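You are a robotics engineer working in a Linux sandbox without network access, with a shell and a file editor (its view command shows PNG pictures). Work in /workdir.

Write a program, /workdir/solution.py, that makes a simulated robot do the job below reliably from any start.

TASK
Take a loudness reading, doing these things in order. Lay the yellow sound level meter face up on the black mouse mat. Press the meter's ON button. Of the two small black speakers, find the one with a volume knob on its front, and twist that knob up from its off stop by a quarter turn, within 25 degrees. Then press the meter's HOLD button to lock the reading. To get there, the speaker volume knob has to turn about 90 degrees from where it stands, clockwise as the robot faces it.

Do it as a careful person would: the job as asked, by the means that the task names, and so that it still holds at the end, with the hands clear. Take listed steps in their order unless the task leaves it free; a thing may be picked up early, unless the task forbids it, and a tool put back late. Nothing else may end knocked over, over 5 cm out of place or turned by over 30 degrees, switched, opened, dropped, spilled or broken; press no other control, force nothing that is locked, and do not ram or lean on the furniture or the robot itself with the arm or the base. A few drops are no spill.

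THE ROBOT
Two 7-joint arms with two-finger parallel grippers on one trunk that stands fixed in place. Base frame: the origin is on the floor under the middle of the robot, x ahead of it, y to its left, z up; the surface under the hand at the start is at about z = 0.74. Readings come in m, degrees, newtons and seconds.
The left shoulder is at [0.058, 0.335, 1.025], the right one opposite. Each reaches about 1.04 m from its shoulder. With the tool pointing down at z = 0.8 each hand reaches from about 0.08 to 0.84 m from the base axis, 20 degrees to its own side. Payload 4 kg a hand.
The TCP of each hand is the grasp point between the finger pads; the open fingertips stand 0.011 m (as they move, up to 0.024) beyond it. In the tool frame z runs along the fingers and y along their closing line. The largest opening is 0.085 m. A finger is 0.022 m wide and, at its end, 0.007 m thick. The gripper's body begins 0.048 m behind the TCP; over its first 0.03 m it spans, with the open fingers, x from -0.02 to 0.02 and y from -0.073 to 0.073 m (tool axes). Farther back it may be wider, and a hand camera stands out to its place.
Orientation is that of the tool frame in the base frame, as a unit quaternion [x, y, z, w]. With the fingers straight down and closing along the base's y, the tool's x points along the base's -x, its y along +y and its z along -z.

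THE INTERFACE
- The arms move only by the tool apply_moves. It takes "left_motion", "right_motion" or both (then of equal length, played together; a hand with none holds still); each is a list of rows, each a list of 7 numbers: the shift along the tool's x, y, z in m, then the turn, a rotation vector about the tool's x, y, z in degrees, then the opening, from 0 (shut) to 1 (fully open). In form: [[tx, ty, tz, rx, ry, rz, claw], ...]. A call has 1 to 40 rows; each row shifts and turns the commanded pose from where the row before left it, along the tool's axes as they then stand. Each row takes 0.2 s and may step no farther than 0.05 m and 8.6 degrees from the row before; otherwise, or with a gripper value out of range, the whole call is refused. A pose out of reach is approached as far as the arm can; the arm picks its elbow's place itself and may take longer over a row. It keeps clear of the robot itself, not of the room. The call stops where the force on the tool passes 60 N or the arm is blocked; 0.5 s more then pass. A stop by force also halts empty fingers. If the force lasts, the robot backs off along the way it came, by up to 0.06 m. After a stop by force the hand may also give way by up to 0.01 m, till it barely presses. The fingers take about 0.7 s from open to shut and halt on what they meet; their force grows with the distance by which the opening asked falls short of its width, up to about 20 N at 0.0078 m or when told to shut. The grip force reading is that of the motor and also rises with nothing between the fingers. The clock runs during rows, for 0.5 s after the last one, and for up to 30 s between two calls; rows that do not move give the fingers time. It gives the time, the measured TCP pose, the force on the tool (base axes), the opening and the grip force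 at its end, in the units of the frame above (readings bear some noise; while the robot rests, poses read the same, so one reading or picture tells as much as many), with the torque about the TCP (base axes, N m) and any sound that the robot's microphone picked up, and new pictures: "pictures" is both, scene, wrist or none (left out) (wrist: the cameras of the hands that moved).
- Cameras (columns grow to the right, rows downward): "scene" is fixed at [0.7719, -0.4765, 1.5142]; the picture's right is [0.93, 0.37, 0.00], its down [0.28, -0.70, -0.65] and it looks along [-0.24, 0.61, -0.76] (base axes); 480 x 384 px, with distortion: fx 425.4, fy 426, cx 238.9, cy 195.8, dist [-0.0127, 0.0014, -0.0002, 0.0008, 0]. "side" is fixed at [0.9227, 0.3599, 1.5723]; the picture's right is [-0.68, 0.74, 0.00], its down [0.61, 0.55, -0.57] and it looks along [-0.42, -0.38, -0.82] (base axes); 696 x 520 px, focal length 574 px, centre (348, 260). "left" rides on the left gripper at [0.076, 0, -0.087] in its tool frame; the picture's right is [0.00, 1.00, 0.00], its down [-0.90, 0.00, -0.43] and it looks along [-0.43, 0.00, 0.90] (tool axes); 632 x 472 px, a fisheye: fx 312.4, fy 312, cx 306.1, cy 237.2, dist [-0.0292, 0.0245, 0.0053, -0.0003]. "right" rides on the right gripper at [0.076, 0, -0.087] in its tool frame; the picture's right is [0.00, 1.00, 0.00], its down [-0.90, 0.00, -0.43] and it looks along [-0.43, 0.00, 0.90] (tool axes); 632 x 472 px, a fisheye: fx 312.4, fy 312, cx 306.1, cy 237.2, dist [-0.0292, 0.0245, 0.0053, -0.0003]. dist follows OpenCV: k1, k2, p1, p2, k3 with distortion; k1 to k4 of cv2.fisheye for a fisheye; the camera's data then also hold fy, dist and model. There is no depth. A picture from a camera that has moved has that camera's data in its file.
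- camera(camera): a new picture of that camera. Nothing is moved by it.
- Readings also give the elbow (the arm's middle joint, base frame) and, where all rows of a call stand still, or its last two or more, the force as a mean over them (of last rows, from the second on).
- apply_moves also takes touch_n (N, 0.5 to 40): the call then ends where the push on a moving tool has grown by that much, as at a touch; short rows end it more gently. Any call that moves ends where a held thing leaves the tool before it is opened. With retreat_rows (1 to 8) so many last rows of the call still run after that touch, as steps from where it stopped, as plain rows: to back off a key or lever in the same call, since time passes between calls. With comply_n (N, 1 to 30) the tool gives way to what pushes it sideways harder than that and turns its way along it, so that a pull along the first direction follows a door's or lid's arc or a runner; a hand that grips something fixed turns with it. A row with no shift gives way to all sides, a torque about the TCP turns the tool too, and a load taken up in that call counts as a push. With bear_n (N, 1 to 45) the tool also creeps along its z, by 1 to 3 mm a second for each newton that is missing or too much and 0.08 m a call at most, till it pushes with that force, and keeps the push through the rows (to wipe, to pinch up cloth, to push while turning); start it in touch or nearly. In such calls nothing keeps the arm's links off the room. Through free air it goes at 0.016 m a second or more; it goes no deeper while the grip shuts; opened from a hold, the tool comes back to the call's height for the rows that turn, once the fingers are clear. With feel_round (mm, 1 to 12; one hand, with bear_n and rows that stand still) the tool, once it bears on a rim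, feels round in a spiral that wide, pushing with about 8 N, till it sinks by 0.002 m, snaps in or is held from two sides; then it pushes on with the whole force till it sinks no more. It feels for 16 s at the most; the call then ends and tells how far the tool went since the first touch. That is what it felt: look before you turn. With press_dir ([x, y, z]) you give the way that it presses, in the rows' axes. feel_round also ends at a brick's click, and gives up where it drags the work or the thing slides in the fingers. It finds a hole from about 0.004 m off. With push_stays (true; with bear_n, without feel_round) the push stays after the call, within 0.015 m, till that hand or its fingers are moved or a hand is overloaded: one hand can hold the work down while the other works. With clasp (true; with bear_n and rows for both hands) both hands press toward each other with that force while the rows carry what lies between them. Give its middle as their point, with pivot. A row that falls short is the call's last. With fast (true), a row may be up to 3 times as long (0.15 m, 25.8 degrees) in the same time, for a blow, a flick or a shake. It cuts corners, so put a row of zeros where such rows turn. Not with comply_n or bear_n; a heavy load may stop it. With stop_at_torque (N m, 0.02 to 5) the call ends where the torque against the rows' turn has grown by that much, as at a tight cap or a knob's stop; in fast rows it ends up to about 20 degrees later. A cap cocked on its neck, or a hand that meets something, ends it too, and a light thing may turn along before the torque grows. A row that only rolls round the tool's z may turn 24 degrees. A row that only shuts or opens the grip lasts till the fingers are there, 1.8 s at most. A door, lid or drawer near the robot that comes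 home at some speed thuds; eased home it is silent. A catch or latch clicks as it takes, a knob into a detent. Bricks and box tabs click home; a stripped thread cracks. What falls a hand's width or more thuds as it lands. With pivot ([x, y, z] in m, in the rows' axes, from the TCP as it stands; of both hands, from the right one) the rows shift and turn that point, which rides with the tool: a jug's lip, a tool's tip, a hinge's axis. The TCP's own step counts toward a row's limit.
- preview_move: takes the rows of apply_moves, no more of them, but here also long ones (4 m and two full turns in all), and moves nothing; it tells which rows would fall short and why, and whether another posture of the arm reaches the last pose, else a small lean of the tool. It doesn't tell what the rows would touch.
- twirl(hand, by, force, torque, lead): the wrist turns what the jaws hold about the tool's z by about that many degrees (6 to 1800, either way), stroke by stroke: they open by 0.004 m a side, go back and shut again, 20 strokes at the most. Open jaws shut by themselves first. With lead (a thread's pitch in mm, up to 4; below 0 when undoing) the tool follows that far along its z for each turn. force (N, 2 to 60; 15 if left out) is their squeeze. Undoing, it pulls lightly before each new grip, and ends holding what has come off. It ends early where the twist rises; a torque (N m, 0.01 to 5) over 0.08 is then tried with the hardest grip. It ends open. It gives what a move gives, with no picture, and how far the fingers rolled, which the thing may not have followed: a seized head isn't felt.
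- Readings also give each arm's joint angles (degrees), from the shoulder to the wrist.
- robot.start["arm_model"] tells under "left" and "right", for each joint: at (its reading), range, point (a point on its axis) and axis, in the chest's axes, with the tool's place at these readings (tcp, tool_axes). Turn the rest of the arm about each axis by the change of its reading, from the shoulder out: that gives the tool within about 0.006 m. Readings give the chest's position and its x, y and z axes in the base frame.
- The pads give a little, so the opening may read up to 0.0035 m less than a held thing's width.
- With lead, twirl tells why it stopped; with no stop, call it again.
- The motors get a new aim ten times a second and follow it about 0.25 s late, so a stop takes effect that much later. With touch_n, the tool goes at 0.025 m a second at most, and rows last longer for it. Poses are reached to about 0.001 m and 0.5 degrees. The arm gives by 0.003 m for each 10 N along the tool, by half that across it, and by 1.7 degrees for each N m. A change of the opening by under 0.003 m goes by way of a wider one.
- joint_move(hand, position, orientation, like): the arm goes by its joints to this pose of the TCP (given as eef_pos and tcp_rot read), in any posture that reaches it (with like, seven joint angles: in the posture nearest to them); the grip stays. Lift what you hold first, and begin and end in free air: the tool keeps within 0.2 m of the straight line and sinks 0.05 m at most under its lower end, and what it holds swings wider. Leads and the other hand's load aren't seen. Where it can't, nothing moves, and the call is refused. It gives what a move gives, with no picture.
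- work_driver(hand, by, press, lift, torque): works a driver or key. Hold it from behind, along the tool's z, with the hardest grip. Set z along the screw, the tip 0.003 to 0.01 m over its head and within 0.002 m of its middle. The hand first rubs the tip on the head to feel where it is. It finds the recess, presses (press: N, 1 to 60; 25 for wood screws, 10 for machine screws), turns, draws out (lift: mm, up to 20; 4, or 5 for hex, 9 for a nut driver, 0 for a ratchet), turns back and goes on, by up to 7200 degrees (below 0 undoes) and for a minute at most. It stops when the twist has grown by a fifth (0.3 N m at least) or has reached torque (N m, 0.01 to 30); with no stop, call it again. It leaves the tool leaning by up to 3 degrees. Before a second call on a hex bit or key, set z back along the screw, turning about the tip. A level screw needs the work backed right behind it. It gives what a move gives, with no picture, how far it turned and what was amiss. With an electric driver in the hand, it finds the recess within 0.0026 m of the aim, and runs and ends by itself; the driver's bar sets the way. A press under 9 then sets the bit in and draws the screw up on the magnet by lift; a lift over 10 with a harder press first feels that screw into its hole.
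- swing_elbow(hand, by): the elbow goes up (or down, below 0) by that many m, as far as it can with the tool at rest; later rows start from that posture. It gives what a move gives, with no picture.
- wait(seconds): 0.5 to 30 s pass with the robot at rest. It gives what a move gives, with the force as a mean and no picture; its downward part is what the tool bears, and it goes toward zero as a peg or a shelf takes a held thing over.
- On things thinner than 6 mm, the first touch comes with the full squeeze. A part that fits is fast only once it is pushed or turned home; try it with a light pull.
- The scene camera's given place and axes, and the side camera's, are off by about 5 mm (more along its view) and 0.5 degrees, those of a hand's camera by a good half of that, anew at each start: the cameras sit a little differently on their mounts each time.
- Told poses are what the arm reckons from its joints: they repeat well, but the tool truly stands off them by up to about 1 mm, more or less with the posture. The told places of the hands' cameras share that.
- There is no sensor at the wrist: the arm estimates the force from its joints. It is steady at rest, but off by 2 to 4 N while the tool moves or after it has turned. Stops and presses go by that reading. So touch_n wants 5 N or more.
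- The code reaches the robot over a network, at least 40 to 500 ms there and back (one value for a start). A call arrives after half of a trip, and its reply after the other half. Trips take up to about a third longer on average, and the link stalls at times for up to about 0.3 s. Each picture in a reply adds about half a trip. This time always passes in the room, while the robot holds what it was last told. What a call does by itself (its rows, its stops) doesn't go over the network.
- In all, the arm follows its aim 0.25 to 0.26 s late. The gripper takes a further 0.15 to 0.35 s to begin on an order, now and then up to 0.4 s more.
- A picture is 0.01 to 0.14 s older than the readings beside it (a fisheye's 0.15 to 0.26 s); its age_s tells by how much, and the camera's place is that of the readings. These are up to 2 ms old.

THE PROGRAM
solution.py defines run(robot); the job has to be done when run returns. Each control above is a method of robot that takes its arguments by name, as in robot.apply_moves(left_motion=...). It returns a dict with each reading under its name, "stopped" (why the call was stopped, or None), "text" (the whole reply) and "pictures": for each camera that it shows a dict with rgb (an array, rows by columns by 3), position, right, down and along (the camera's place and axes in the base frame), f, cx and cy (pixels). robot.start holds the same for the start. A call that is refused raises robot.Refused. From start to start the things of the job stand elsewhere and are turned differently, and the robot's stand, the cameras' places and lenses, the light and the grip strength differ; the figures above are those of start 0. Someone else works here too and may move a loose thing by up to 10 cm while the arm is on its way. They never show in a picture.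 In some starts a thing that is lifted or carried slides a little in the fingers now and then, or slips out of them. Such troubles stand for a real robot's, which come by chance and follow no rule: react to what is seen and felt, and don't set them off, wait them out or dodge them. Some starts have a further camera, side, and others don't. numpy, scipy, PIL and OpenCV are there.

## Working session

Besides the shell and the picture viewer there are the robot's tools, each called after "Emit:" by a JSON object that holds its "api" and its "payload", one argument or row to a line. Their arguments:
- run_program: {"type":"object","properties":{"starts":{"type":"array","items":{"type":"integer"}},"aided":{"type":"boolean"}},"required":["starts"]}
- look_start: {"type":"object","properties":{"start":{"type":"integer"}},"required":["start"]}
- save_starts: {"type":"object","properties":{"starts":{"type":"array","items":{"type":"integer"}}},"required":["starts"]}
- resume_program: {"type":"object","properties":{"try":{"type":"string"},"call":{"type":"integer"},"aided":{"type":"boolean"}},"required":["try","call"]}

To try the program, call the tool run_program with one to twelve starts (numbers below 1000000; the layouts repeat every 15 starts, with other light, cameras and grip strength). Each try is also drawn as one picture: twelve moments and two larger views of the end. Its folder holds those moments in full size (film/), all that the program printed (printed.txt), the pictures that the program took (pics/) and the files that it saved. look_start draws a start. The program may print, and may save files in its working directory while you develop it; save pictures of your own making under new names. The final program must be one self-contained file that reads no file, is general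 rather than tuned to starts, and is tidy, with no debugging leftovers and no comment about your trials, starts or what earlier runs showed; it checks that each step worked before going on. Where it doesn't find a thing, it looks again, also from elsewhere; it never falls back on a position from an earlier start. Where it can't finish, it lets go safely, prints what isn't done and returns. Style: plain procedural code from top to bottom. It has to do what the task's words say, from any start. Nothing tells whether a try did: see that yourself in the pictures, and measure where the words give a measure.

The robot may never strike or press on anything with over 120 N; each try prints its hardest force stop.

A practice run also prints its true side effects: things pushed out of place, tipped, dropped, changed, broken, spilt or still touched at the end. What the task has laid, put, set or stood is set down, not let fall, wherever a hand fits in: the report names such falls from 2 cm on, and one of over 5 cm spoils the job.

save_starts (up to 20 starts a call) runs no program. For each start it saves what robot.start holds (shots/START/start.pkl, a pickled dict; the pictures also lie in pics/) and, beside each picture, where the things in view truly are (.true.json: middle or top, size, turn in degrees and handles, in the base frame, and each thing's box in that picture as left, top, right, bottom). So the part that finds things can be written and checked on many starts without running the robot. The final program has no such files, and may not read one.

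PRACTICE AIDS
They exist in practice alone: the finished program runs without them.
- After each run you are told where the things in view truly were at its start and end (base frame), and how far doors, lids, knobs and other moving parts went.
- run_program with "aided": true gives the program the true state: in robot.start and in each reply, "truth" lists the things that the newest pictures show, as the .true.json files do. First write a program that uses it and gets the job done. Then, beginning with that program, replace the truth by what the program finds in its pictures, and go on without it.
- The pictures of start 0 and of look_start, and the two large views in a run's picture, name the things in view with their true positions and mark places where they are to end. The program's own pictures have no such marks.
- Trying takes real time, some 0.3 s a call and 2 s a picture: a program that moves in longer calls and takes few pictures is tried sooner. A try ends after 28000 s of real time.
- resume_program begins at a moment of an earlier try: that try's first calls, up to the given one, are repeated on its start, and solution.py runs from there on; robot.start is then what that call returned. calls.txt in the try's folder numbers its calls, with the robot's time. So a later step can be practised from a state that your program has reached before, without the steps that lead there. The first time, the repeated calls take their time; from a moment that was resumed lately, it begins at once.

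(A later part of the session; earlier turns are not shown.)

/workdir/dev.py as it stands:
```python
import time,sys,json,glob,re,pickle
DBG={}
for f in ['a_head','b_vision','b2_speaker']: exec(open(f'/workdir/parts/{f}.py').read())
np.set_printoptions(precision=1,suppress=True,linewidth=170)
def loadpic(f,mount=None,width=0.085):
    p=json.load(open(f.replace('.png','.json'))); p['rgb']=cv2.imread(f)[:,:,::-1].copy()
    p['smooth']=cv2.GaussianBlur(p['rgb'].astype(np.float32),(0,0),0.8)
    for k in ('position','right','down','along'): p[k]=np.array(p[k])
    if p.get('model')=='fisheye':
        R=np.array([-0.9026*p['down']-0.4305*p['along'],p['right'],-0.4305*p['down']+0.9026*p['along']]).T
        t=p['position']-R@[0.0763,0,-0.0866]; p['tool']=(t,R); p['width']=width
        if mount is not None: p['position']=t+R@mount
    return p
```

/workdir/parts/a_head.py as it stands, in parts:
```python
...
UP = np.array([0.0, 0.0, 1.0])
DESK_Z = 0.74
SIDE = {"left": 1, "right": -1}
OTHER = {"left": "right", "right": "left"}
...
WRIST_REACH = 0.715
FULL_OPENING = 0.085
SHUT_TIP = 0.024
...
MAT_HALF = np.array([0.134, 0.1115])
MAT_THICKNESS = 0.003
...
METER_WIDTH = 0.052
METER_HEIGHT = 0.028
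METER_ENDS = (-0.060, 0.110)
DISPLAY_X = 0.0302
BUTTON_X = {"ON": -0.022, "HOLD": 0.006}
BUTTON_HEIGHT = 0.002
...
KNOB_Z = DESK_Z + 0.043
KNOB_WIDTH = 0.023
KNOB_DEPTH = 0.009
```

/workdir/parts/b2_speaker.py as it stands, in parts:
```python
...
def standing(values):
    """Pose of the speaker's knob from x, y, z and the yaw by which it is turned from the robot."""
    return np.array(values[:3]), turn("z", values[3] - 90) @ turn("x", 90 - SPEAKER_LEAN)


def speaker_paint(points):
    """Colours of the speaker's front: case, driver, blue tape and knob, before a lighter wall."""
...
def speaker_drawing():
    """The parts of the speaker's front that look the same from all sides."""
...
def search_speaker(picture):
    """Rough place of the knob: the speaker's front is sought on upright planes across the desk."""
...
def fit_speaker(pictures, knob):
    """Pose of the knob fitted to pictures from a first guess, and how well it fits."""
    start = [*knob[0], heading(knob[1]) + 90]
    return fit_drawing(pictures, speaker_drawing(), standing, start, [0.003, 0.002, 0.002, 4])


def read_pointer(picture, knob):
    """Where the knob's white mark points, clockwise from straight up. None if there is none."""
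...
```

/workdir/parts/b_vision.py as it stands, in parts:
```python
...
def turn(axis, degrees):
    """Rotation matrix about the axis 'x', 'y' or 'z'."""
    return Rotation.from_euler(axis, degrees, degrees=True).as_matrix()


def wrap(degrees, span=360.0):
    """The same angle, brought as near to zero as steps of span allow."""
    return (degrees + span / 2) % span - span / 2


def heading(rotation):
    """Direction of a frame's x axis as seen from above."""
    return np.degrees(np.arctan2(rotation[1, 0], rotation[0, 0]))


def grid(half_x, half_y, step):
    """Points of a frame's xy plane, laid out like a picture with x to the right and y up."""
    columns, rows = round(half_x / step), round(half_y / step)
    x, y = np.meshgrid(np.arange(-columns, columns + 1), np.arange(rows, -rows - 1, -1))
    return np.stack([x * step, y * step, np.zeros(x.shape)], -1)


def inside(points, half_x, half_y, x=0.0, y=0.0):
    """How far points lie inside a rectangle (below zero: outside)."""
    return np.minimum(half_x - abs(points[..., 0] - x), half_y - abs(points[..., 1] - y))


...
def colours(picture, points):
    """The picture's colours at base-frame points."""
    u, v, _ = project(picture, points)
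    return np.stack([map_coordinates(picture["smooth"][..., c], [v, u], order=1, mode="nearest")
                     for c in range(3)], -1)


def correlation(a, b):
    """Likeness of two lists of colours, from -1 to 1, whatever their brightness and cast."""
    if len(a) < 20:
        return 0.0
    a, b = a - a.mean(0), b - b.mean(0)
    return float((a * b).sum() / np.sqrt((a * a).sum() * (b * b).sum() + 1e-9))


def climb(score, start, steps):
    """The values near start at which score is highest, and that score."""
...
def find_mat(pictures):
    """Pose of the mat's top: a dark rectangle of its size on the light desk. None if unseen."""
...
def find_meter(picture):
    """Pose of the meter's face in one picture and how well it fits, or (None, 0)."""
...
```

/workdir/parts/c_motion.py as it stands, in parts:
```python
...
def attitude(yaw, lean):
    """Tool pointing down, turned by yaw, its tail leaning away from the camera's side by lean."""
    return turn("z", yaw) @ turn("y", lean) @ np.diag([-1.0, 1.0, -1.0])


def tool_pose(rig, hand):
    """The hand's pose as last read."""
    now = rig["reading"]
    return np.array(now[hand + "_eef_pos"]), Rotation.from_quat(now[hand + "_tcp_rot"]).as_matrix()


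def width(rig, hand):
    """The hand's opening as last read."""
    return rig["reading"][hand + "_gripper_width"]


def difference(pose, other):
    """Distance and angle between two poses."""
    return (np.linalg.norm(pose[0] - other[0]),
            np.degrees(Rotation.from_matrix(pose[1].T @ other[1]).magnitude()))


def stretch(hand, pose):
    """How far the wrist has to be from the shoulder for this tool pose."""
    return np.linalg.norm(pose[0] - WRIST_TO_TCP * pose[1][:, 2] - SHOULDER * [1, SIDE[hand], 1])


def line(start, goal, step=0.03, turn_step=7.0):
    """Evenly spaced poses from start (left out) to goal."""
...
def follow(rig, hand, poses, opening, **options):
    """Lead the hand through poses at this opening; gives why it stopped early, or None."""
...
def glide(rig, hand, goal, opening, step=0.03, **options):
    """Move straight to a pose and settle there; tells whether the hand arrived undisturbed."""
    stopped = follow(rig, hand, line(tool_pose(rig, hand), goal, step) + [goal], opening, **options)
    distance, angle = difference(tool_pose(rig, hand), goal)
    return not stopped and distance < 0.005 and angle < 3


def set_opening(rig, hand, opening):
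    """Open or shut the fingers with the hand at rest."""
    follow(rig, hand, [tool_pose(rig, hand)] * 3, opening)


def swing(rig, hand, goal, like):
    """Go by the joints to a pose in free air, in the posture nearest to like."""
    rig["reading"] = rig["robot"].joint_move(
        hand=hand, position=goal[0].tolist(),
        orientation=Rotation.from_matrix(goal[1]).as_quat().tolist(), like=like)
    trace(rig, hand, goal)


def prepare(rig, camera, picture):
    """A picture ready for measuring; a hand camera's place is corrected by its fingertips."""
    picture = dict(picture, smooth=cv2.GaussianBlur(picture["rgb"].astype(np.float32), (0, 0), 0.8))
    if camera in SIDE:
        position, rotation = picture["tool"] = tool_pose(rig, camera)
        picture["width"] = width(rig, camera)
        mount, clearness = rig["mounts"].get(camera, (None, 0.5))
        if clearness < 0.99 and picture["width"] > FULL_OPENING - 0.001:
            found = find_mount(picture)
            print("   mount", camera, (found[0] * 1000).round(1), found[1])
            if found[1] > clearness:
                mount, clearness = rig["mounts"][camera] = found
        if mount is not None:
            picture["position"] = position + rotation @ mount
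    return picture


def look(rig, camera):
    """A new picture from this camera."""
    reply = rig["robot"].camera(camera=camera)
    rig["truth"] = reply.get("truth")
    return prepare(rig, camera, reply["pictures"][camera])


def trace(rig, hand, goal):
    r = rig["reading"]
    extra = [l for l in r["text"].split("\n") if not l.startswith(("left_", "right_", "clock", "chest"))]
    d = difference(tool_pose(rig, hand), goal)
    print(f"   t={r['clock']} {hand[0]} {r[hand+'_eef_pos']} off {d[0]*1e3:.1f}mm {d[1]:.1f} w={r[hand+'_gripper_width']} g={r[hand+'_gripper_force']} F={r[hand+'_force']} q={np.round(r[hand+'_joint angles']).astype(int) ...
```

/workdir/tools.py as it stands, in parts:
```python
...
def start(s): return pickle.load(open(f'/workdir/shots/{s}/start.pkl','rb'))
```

```bash
cd /workdir; cat > t3.py <<'E'
from dev import *
M=np.array([74.1,0.3,-84.0])*1e-3
k0=np.array([0.923,0.052,0.782])+standing([0,0,0,0])[1][:,2]*0.004
N=['042','044','047','054','056','058','061']
P=[loadpic(f'runs/005_start0/pics/{n}_left.png',M,0.085 if n<'06' else 0.036) for n in N]
k,q=fit_speaker(P,standing([*k0,0])); print((k[0]-k0)*1e3,heading(k[1])+90,q)
pts,paint=speaker_drawing(); x,y=pts[:,0],pts[:,1]
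dr=np.hypot(x,y-0.0472)
sel=dict(ring=(dr<0.022),tape=inside(pts,0.029,0.0095,0,0.019)>0,knob=(np.hypot(x,y)<0.016)&(y<0.012),edge=abs(x)>0.033)
for n,m in sel.items():
    print(n,end=' ')
    for p in P:
        f=lambda v:correlation(colours(p,k[0]+(pts[m]+[v[0],v[1],0])@k[1].T),paint[m])
        v,s=climb(f,np.zeros(2),[0.0005]*2); print(v*1e3,f'{s:.2f}',end=' ')
    print()
G=grid(0.045,0.066,0.0002)+[0,0.028,-KNOB_DEPTH]
out=[]
for p in [P[0],P[1],P[2],P[5]]:
    i=colours(p,k[0]+G@k[1].T); i=(255*np.clip(i/110.,0,1)**0.8).astype('uint8')
    d=speaker_paint(G).astype('uint8'); e=cv2.Canny(d,10,20)>0; i[e]=(255,0,0)
    out.append(i[:,:,::-1])
cv2.imwrite('v/a.jpg',np.hstack(out))
E
python3 t3.py
```

```text
[ 1.3  1.7 -0.1] -0.9651838733409335 0.8123743054704283
ring [ 0.3 -0.2] 0.76 [-0.7 -0.4] 0.78 [-0.2  0.2] 0.80 [ 0.3 -0.6] 0.78 [-0.   0.2] 0.78 [-0.1  0.4] 0.79 [-0.3 -0. ] 0.76 
tape [0.7 0.3] 0.66 [-0.2 -0.1] 0.66 [0.3 0.5] 0.66 [ 0.6 -0.7] 0.65 [0.1 0.4] 0.64 [0.3 0.7] 0.64 [0.1 0.2] 0.61 
knob [ 0.5 -1.5] 0.91 [-0.7 -1.1] 0.90 [ 0.  -0.6] 0.87 [ 0.3 -1.5] 0.91 [ 0.2 -0.6] 0.87 [ 0.2 -0.5] 0.90 [-0.4 -0.8] 0.86 
edge [0.4 5.9] 0.86 [-2.2  5.4] 0.71 [ 1.1 -7.6] 0.72 [-0.7  6.5] 0.75 [0.7 6.2] 0.55 [-0.1  4.7] 0.83 [-1.3  2.4] 0.76 
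```

View /workdir/v/a.jpg

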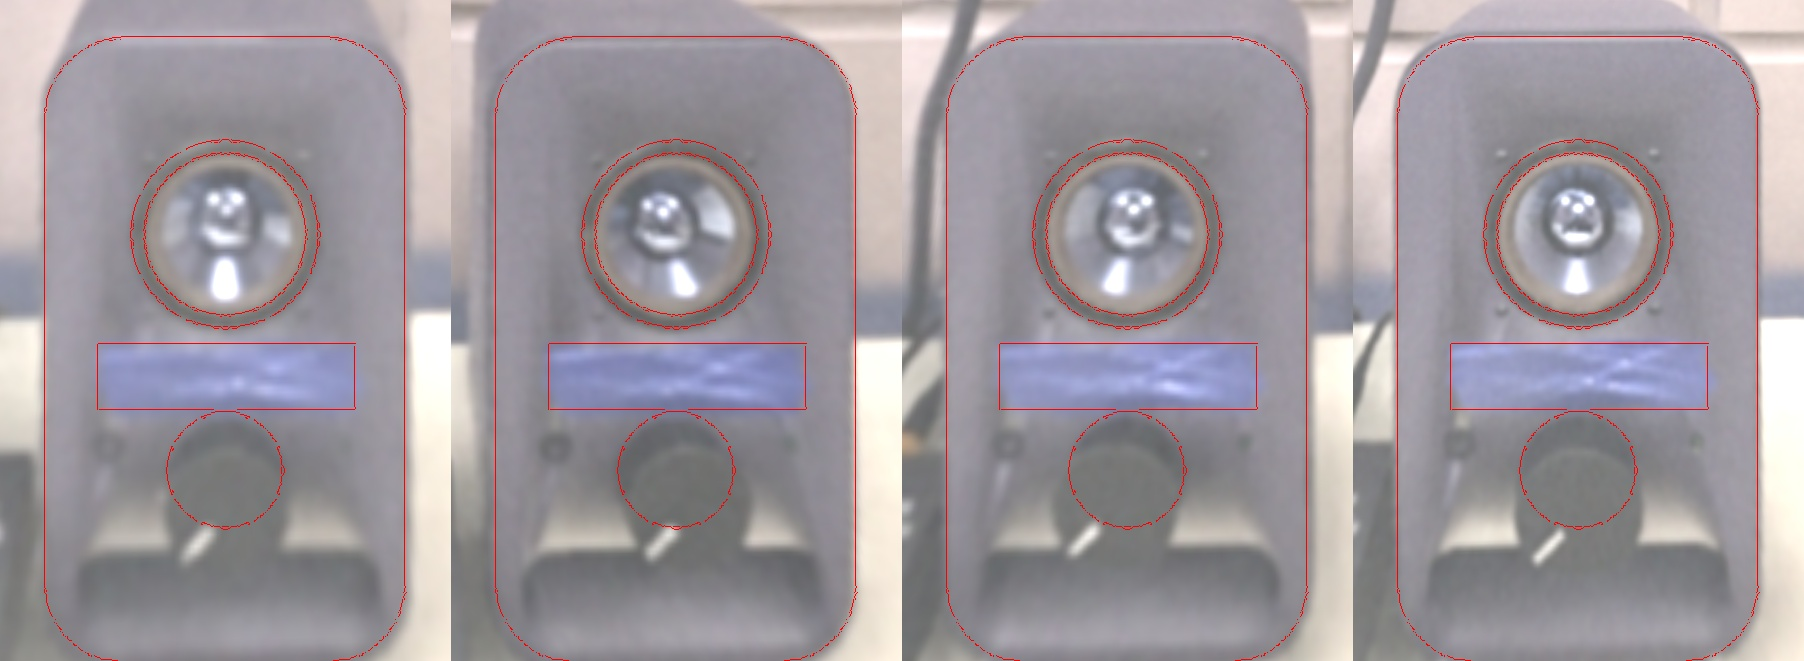

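```bash
cd /workdir; cat >> parts/b_vision.py <<'E'


def read_display(picture, meter):
    """What the meter shows: 'OFF', 'HOLD' (written small) or a running 'number'."""
    text = grid(0.0175, 0.007, 0.0005)
    points = text[..., [1, 0, 2]] * [1, -1, 0] + [DISPLAY_X - 0.003, 0, 0]
    grey = colours(picture, meter[0] + points @ meter[1].T).mean(2)
    ink = np.maximum(np.percentile(grey, 80) - grey, 0)
    height = abs(text[..., 1])
    DBG["tall"] = ink[(height > 0.0038) & (height < 0.0056)].mean() / ink[height < 0.0022].mean()
    off = abs(np.hypot(text[..., 0] + 0.0104, text[..., 1]) - 0.0048) < 0.0012
    for stem in (-0.002, 0.0082):
        off |= ((inside(text, 0.0012, 0.0058, stem) > 0)
                | (inside(text, 0.004, 0.001, stem + 0.0034, 0.0048) > 0)
                | (inside(text, 0.004, 0.001, stem + 0.0032, -0.0003) > 0))
    DBG["off"] = correlation(ink.ravel(), off.ravel() * 1.0)
    if DBG["tall"] < 0.4:
        return "HOLD"
    return "OFF" if DBG["off"] > 0.55 else "number"


def margin_on_mat(meter, mat):
    """How far the meter's outline stays inside the mat's edge (below zero: it sticks out)."""
    side = METER_WIDTH / 2
    outline = np.array([[x, y, 0] for x in (-METER_HALF_BODY, METER_HALF_BODY) for y in (-side, side)]
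                       + [[MICROPHONE_X, 0, 0]])
    return inside((meter[0] + outline @ meter[1].T - mat[0]) @ mat[1], *MAT_HALF).min()
E
python3 - <<'E'
s=open('/workdir/parts/a_head.py').read()
s=s.replace("METER_ENDS = (-0.060, 0.110)\n","METER_HALF_BODY = 0.060\nMICROPHONE_X = 0.110\n")
s=s.rstrip('\n')+'''

# How the work is done.
WORK_LEAN = 20.0
KNOB_LEAN = 70.0
TRAVEL_Z = 0.98
CARRY_LIFT = 0.03
METER_SQUEEZE = METER_WIDTH - 0.010
KNOB_GAP = 0.036
KNOB_BITE = 0.006
KNOB_TURN = 90.0
STROKE_ROLLS = (-30.0, 15.0)
# Elbow-up joint angles for a hand that points down, ahead, or waits at its own side.
POSTURE_DOWN = [30, 25, 0, 95, 0, 45, -40]
POSTURE_AHEAD = [20, 50, 0, 110, -40, -50, 20]
POSTURE_ASIDE = [-20, 15, 0, 100, 0, 65, 90]

'''
open('/workdir/parts/a_head.py','w').write(s)
E
cat > parts/d_steps.py <<'E'

def rise(rig, hand, z):
    """Lift the hand straight up to this height, unless it is there already."""
    position, rotation = tool_pose(rig, hand)
    if position[2] < z - 0.01:
        glide(rig, hand, (np.array([*position[:2], z]), rotation), width(rig, hand))


def travel(rig, hand, goal, like=POSTURE_DOWN):
    """Bring a hand, open and empty, to a pose high over the desk; the other one waits aside."""
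    if rig["hand"] != hand:
        other = OTHER[hand]
        aside = np.array([0.40, 0.48 * SIDE[other], TRAVEL_Z]), attitude(45 * SIDE[other], 0)
        rise(rig, other, TRAVEL_Z - 0.04)
        swing(rig, other, aside, POSTURE_ASIDE)
        rig["hand"] = hand
    rise(rig, hand, TRAVEL_Z - 0.04)
    if like is not rig["posture"].get(hand):
        swing(rig, hand, goal, like)
        rig["posture"] = {hand: like}
    require(glide(rig, hand, goal, FULL_OPENING), "the hand did not get to its viewpoint")


def require(condition, trouble):
    """Give up the job, saying why, unless the condition holds."""
    if not condition:
        raise RuntimeError(trouble)


def hand_for(rig, poses_of):
    """A hand that reaches all its poses, the one at work by preference. None if neither does."""
    first = rig["hand"] or "left"
    for hand in (first, OTHER[first]):
        if all(stretch(hand, pose) < WRIST_REACH for pose in poses_of(hand)):
            return hand
    return None


def room_pictures(rig):
    """New pictures from the fixed cameras."""
    return [look(rig, camera) for camera in rig["fixed cameras"]]


def survey(rig, find, what):
    """Look for a thing from where the cameras are, then from several places over the desk."""
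    for place in (None, (0.44, 0.0, 0), (0.52, 0.0, 20), (0.46, 0.25, 10), (0.46, -0.25, 10)):
        if place is not None:
            view = np.array([*place[:2], 1.05]), attitude(180, place[2])
            travel(rig, hand_for(rig, lambda hand: [view]), view)
        found = find([look(rig, rig["hand"] or "left")] + room_pictures(rig))
        if found is not None:
            return found
    raise RuntimeError(f"the {what} was not found")


def spot_meter(pictures):
    """The meter's pose from the first of these pictures that shows it well, or None."""
    for picture in pictures:
        meter, likeness = find_meter(picture)
        if likeness > 0.7:
            return meter
    return None


# ---------------------------------------------------------------- step 1: the meter onto the mat

def inspect_mat(rig):
    """Look straight down on the mat and note where it lies; gives the hand camera's picture."""
    for _ in range(4):
        view = np.array([*rig["mat"][0][:2] - [0.16, 0], TRAVEL_Z]), attitude(180, WORK_LEAN)
        hand = hand_for(rig, lambda hand: [view])
        require(hand, "the mat is out of reach")
        travel(rig, hand, view)
        picture = look(rig, hand)
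        mat = find_mat([picture])
        print("   mat", mat and (mat[0], heading(mat[1])), DBG["mat"])
        if mat is not None:
            rig["mat"] = mat
            return picture
        rig["mat"] = survey(rig, find_mat, "mouse mat")
    raise RuntimeError("the mouse mat could not be made out from above")


def grip_on(meter, hand):
    """Tool pose for holding the meter across its body, turned the way this wrist turns freely."""
    middle = 115 * SIDE[hand]
    yaw = middle + wrap(heading(meter[1]) - middle, 180)
    return np.array([*meter[0][:2], DESK_Z + METER_HEIGHT]), attitude(yaw, WORK_LEAN)


def carried(meter, grip, tool):
    """Where the meter is when the tool that took it at the pose grip stands at the pose tool."""
    rotation = tool[1] @ grip[1].T
    return tool[0] + rotation @ (meter[0] - grip[0]), rotation @ meter[1]


def plan_release(meter, grip, mat, hand):
    """Tool pose that lays the meter crosswise on the mat's near half, or None if out of reach."""
    skew = wrap(heading(mat[1]), 90)
    rotation = attitude(90 * SIDE[hand] + skew, WORK_LEAN)
    along = (rotation @ grip[1].T @ meter[1])[:, 0]
    middle = mat[0] - along * (MICROPHONE_X - METER_HALF_BODY) / 2 + METER_HEIGHT * UP
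    for nearer in (0.035, 0.05, 0.065, 0.08):
        release = middle - nearer * turn("z", skew)[:, 0], rotation
        if (stretch(hand, release) < WRIST_REACH
                and margin_on_mat(carried(meter, grip, release), mat) > 0.015):
            return release
    return None


def above(pose, height):
    """The same pose, higher up."""
    return pose[0] + height * UP, pose[1]


def holds_meter(rig, hand):
    """Whether the squeezing fingers are kept apart by the meter."""
    return abs(width(rig, hand) - METER_WIDTH) < 0.005


def grasp_meter(rig, meter):
    """Close in on the meter, looking again at each stage, and grip it.

    Gives the meter's pose as gripped, or None with the hand open and raised.
    """
    def reached(hand):
        grip = grip_on(meter, hand)
        release = plan_release(meter, grip, rig["mat"], hand)
        return [above(grip, 0.11), release or (np.full(3, np.inf), grip[1])]

    hand = hand_for(rig, reached)
    require(hand, "neither hand reaches both the meter and the mat")
    grip = grip_on(meter, hand)
    halfway = (tool_pose(rig, hand)[0] + grip[0]) / 2
    travel(rig, hand, (np.array([*halfway[:2], TRAVEL_Z - 0.02]), attitude(115 * SIDE[hand], WORK_LEAN)))
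    for height in (0.11, 0.05):
        arrived = glide(rig, hand, above(grip, height), FULL_OPENING)
        meter, likeness = find_meter(look(rig, hand))
        print("   meter", meter and (meter[0], heading(meter[1])), likeness)
        if not arrived or likeness < 0.8:
            break
        yaw = heading(-grip[1])
        aim = grip
        grip = (np.array([*meter[0][:2], grip[0][2]]),
                attitude(yaw + wrap(heading(meter[1]) - yaw, 180), WORK_LEAN))
        distance, angle = difference(aim, grip)
        if distance > (0.04 if height > 0.1 else 0.008) or angle > (20 if height > 0.1 else 5):
            break
    else:
        if glide(rig, hand, grip, FULL_OPENING, step=0.005, touch_n=10):
            set_opening(rig, hand, METER_SQUEEZE)
            if holds_meter(rig, hand):
                rig["holding"] = True
                return meter
            set_opening(rig, hand, FULL_OPENING)
    rise(rig, hand, DESK_Z + 0.16)
    return None


def set_down(rig, hand):
    """Lower the meter until it is felt to rest, let go and lift the hand off it."""
    for _ in range(3):
        position, rotation = tool_pose(rig, hand)
        if not holds_meter(rig, hand):
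            break
        lowest = np.array([*position[:2], DESK_Z + METER_HEIGHT - 0.004]), rotation
        follow(rig, hand, line((position, rotation), lowest, 0.002), METER_SQUEEZE, touch_n=7)
        z = tool_pose(rig, hand)[0][2]
        if z < DESK_Z + METER_HEIGHT + MAT_THICKNESS + 0.002 or z > position[2] - 0.0015:
            break
    set_opening(rig, hand, FULL_OPENING)
    rig["holding"] = False
    rise(rig, hand, DESK_Z + 0.16)


def carry_meter(rig, meter):
    """Take the gripped meter to the mat, low over the desk, and set it down there."""
    hand = rig["hand"]
    grip = tool_pose(rig, hand)
    glide(rig, hand, above(grip, CARRY_LIFT), METER_SQUEEZE, step=0.01)
    for _ in range(3):
        release = plan_release(meter, grip, rig["mat"], hand)
        if release is None or not holds_meter(rig, hand):
            break
        if not glide(rig, hand, above(release, CARRY_LIFT - MAT_THICKNESS), METER_SQUEEZE, step=0.02):
            continue
        mat = find_mat([look(rig, hand)] + room_pictures(rig))
        print("   mat", mat and (mat[0], heading(mat[1]), margin_on_mat(carried(meter, grip, release), mat)), DBG["mat"])
        if mat is None or margin_on_mat(carried(meter, grip, release), mat) > 0.005:
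            break
        rig["mat"] = mat
    if not holds_meter(rig, hand):
        print("The meter slipped out of the fingers.")
    set_down(rig, hand)


def lay_meter(rig):
    """Put the meter on the mat, unless it lies there, and see it there from above."""
    if rig["mat"] is None:
        rig["mat"] = survey(rig, find_mat, "mouse mat")
    for _ in range(8):
        meter = spot_meter([inspect_mat(rig)])
        if meter is not None and margin_on_mat(meter, rig["mat"]) > 0.004:
            print("   on mat", meter[0], margin_on_mat(meter, rig["mat"]))
            rig["meter"] = meter
            return
        for _ in range(4):
            meter = grasp_meter(rig, meter or survey(rig, spot_meter, "sound level meter"))
            if meter is not None:
                carry_meter(rig, meter)
                break
    raise RuntimeError("the meter did not come to lie on the mat")


# ---------------------------------------------------------------- steps 2 and 4: the buttons

def view_meter(rig):
    """Look at the meter on the mat from close by, note its pose and read its display."""
    for _ in range(4):
        view = np.array([*rig["meter"][0][:2] - [0.03, 0], DESK_Z + 0.11]), attitude(180, WORK_LEAN)
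        hand = hand_for(rig, lambda hand: [view])
        require(hand, "the meter is out of reach")
        if hand != rig["hand"]:
            travel(rig, hand, (np.array([*view[0][:2] - [0.1, 0], TRAVEL_Z]), view[1]))
        glide(rig, hand, view, FULL_OPENING)
        picture = look(rig, hand)
        meter, likeness = find_meter(picture)
        print("   meter", meter and (meter[0], heading(meter[1])), likeness)
        if likeness > 0.8 and difference(meter, rig["meter"])[0] < 0.015:
            rig["meter"] = meter
            shown = read_display(picture, meter)
            print("   display", shown, DBG["tall"], DBG["off"])
            return shown
        lay_meter(rig)
    raise RuntimeError("the meter's display could not be seen")


def push_button(rig, name):
    """Push one of the meter's buttons with the shut fingertips and come straight back up."""
    hand = rig["hand"]
    position, rotation = rig["meter"]
    z = DESK_Z + MAT_THICKNESS + METER_HEIGHT + BUTTON_HEIGHT + SHUT_TIP
    touch = (np.array([*(position + BUTTON_X[name] * rotation[:, 0])[:2], z]),
             attitude(180, WORK_LEAN))
    set_opening(rig, hand, 0)
    if glide(rig, hand, above(touch, 0.014), 0):
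        down = line(tool_pose(rig, hand), above(touch, -0.012), 0.0012)
        follow(rig, hand, down + [above(touch, -0.006), above(touch, 0.01)], 0,
               touch_n=8, retreat_rows=2)
    rise(rig, hand, DESK_Z + 0.11)


def press_until(rig, name, before, after):
    """Press a button while the display shows before, until it shows after."""
    for _ in range(4):
        shown = view_meter(rig)
        if shown != before:
            break
        push_button(rig, name)
    else:
        shown = view_meter(rig)
    require(shown == after, f"the display shows {shown} where it should show {after}")


def switch_on(rig):
    press_until(rig, "ON", "OFF", "number")


def lock_reading(rig):
    lay_meter(rig)
    press_until(rig, "HOLD", "number", "HOLD")
    lay_meter(rig)


# ---------------------------------------------------------------- step 3: the speaker's knob

def at_knob(knob, roll, back, high=0.0):
    """Tool pose with the fingertips this far before the knob's face, rolled about its axis.

    The tool dips more steeply than the axis does, which keeps its body off the desk.
    """
    axis = -knob[1][:, 2]
    rotation = (Rotation.from_rotvec(axis * roll, degrees=True).as_matrix()
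                @ attitude(heading(knob[1]) - 90, KNOB_LEAN))
    return knob[0] - axis * back - rotation[:, 2] * SHUT_TIP + high * UP, rotation


def find_knob(rig):
    """Look along the back of the desk for the speaker that has a knob with a pointer."""
    for x, y in ((0.62, 0.05), (0.70, 0.0), (0.64, 0.3), (0.64, -0.3)):
        view = np.array([x, y, TRAVEL_Z - 0.02]), attitude(180, KNOB_LEAN - 5)
        hand = hand_for(rig, lambda hand: [view])
        travel(rig, hand, view, POSTURE_AHEAD)
        picture = look(rig, hand)
        place = search_speaker(picture)
        if place is not None:
            knob, likeness = fit_speaker([picture], standing([*place, 0]))
            print("   speaker", place, DBG["search"], knob[0], heading(knob[1]) + 90, likeness)
            if likeness > 0.6:
                return standing([*place[:2], KNOB_Z, 0])
    raise RuntimeError("no speaker with a knob was found")


def refit_knob(rig, knob):
    """The knob's pose and pointer in a new picture, or None where it is not found in its place."""
    picture = look(rig, rig["hand"])
    fitted, likeness = fit_speaker([picture], knob)
    pointer = read_pointer(picture, fitted)
    print("   knob", fitted[0].round(4), round(heading(fitted[1]) + 90, 1), round(likeness, 2), pointer, np.round(DBG["pointer"], 1))
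    if likeness < 0.6 or pointer is None or abs(fitted[0][2] - KNOB_Z) > 0.015:
        return None
    return fitted, pointer


def stroke(rig, knob, degrees, bite):
    """Grip the knob, turn it by so much, let go and back off; tells whether it was gripped."""
    hand = rig["hand"]
    low, high = STROKE_ROLLS if hand == "left" else -np.flip(STROKE_ROLLS)
    first = (low + high - degrees) / 2
    roll, gripped = first, False
    if glide(rig, hand, at_knob(knob, roll, 0.012), KNOB_GAP, step=0.01):
        if glide(rig, hand, at_knob(knob, roll, -bite), KNOB_GAP, step=0.003, touch_n=6):
            set_opening(rig, hand, KNOB_WIDTH - 0.010)
            gripped = abs(width(rig, hand) - KNOB_WIDTH) < 0.004
            if gripped:
                rolls = np.linspace(first, first + degrees, int(abs(degrees) / 5) + 2)[1:]
                follow(rig, hand, [at_knob(knob, r, -bite) for r in rolls], KNOB_WIDTH - 0.010)
            set_opening(rig, hand, KNOB_GAP)
    position, rotation = tool_pose(rig, hand)
    glide(rig, hand, (position + 0.025 * knob[1][:, 2], rotation), KNOB_GAP, step=0.008)
    return gripped


def approach_knob(rig):
    """Find the knob and bring a hand up to it in stages; gives its pose and its pointer."""
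    for _ in range(3):
        knob = find_knob(rig)
        hand = hand_for(rig, lambda hand: [at_knob(knob, 0, -KNOB_BITE)])
        require(hand, "the speaker's knob is out of reach")
        travel(rig, hand, at_knob(knob, 0, 0.25, 0.13), POSTURE_AHEAD)
        for back, high, opening in ((0.11, 0.03, FULL_OPENING), (0.03, 0.005, KNOB_GAP)):
            arrived = glide(rig, hand, at_knob(knob, 0, back, high), opening, step=0.02)
            seen = refit_knob(rig, knob) if arrived else None
            if seen is None:
                break
            knob = seen[0]
        else:
            return seen
        leave_knob(rig)
    raise RuntimeError("the speaker's knob could not be made out from close by")


def leave_knob(rig):
    """Draw the hand back and up from the speaker."""
    hand = rig["hand"]
    position, rotation = tool_pose(rig, hand)
    glide(rig, hand, (np.array([min(position[0], 0.66), position[1], TRAVEL_Z - 0.02]), rotation),
          width(rig, hand))


def turn_knob(rig):
    """Turn the knob up by a quarter turn, stroke by stroke, going by its pointer."""
    knob, pointer = approach_knob(rig)
    goal = pointer + KNOB_TURN
    bite = KNOB_BITE
    widest = STROKE_ROLLS[1] - STROKE_ROLLS[0]
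    for _ in range(8):
        missing = wrap(goal - pointer)
        if abs(missing) < 10:
            leave_knob(rig)
            return
        degrees = float(np.clip(missing, -widest, widest))
        gripped = stroke(rig, knob, degrees, bite)
        glide(rig, rig["hand"], at_knob(knob, 0, 0.03, 0.005), KNOB_GAP, step=0.01)
        seen = refit_knob(rig, knob)
        if seen is None:
            leave_knob(rig)
            seen = approach_knob(rig)
        knob, pointer = seen
    leave_knob(rig)
    raise RuntimeError("the knob did not follow the fingers")


# ---------------------------------------------------------------- the job

def let_go(rig):
    """After a failure: put down or let go of what is held, and draw the hand clear."""
    hand = rig["hand"]
    if hand is None:
        return
    if rig["holding"]:
        set_down(rig, hand)
    elif rig["posture"].get(hand) is POSTURE_AHEAD:
        set_opening(rig, hand, max(KNOB_GAP, width(rig, hand)))
        leave_knob(rig)
    rise(rig, hand, TRAVEL_Z)


def run(robot):
    rig = {"robot": robot, "reading": robot.start, "hand": None, "posture": {}, "holding": False,
           "mounts": {}, "mat": None, "meter": None,
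           "fixed cameras": [name for name in robot.start["pictures"] if name not in SIDE]}
    steps = [("lay the meter on the mat", lay_meter),
             ("press ON", switch_on),
             ("turn the speaker's knob up a quarter turn", turn_knob),
             ("press HOLD", lock_reading)]
    for number, (name, step) in enumerate(steps):
        try:
            step(rig)
        except (RuntimeError, robot.Refused) as trouble:
            print(f"Stopped: {trouble}.")
            print("Not done: " + "; ".join(name for name, _ in steps[number:]) + ".")
            let_go(rig)
            return
        print(f"Done: {name}.")
E
cat > build.sh <<'E'
cd /workdir; (cat parts/a_head.py; echo "DBG = {}"; cat parts/b_vision.py parts/b2_speaker.py parts/c_motion.py parts/d_steps.py) > solution.py; python3 -m py_compile solution.py
E
python3 - <<'E'
s=open('/workdir/parts/c_motion.py').read()
s=s.replace('''if not l.startswith(("left_", "right_", "clock", "chest"))]''','''if not l.startswith(("left_", "right_", "clock", "chest", "left joints", "right joints"))]''')
s=s.replace('''    rig["truth"] = reply.get("truth")\n''','')
s=s.replace('(None, 0.5))','(None, 0.65))').replace("clearness < 0.99","clearness < 0.95")
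open('/workdir/parts/c_motion.py','w').write(s)
E
sh build.sh; cat > t4.py <<'E'
from dev import *
M=np.array([74.1,0.3,-84.0])*1e-3
for n in ['024','027','035','094','102','105']:
    p=loadpic(f'runs/005_start0/pics/{n}_left.png',M); m,q=find_meter(p); print(n,q,read_display(p,m),DBG['tall'],DBG['off'])
E
python3 t4.py
```

```text
024 0.9050298610735968 OFF 0.82131004 0.7804733162527249
027 0.9232297647186268 OFF 0.9766025 0.8534118486772999
035 0.922890387708072 number 1.1685445 0.2367952971599859
094 0.9152822878000112 number 1.3782481 0.1484876794775567
102 0.9199578209066532 HOLD 0.07090696 0.11046473034803685
105 0.9199636431861412 HOLD 0.06763414 0.10798997753274997
```

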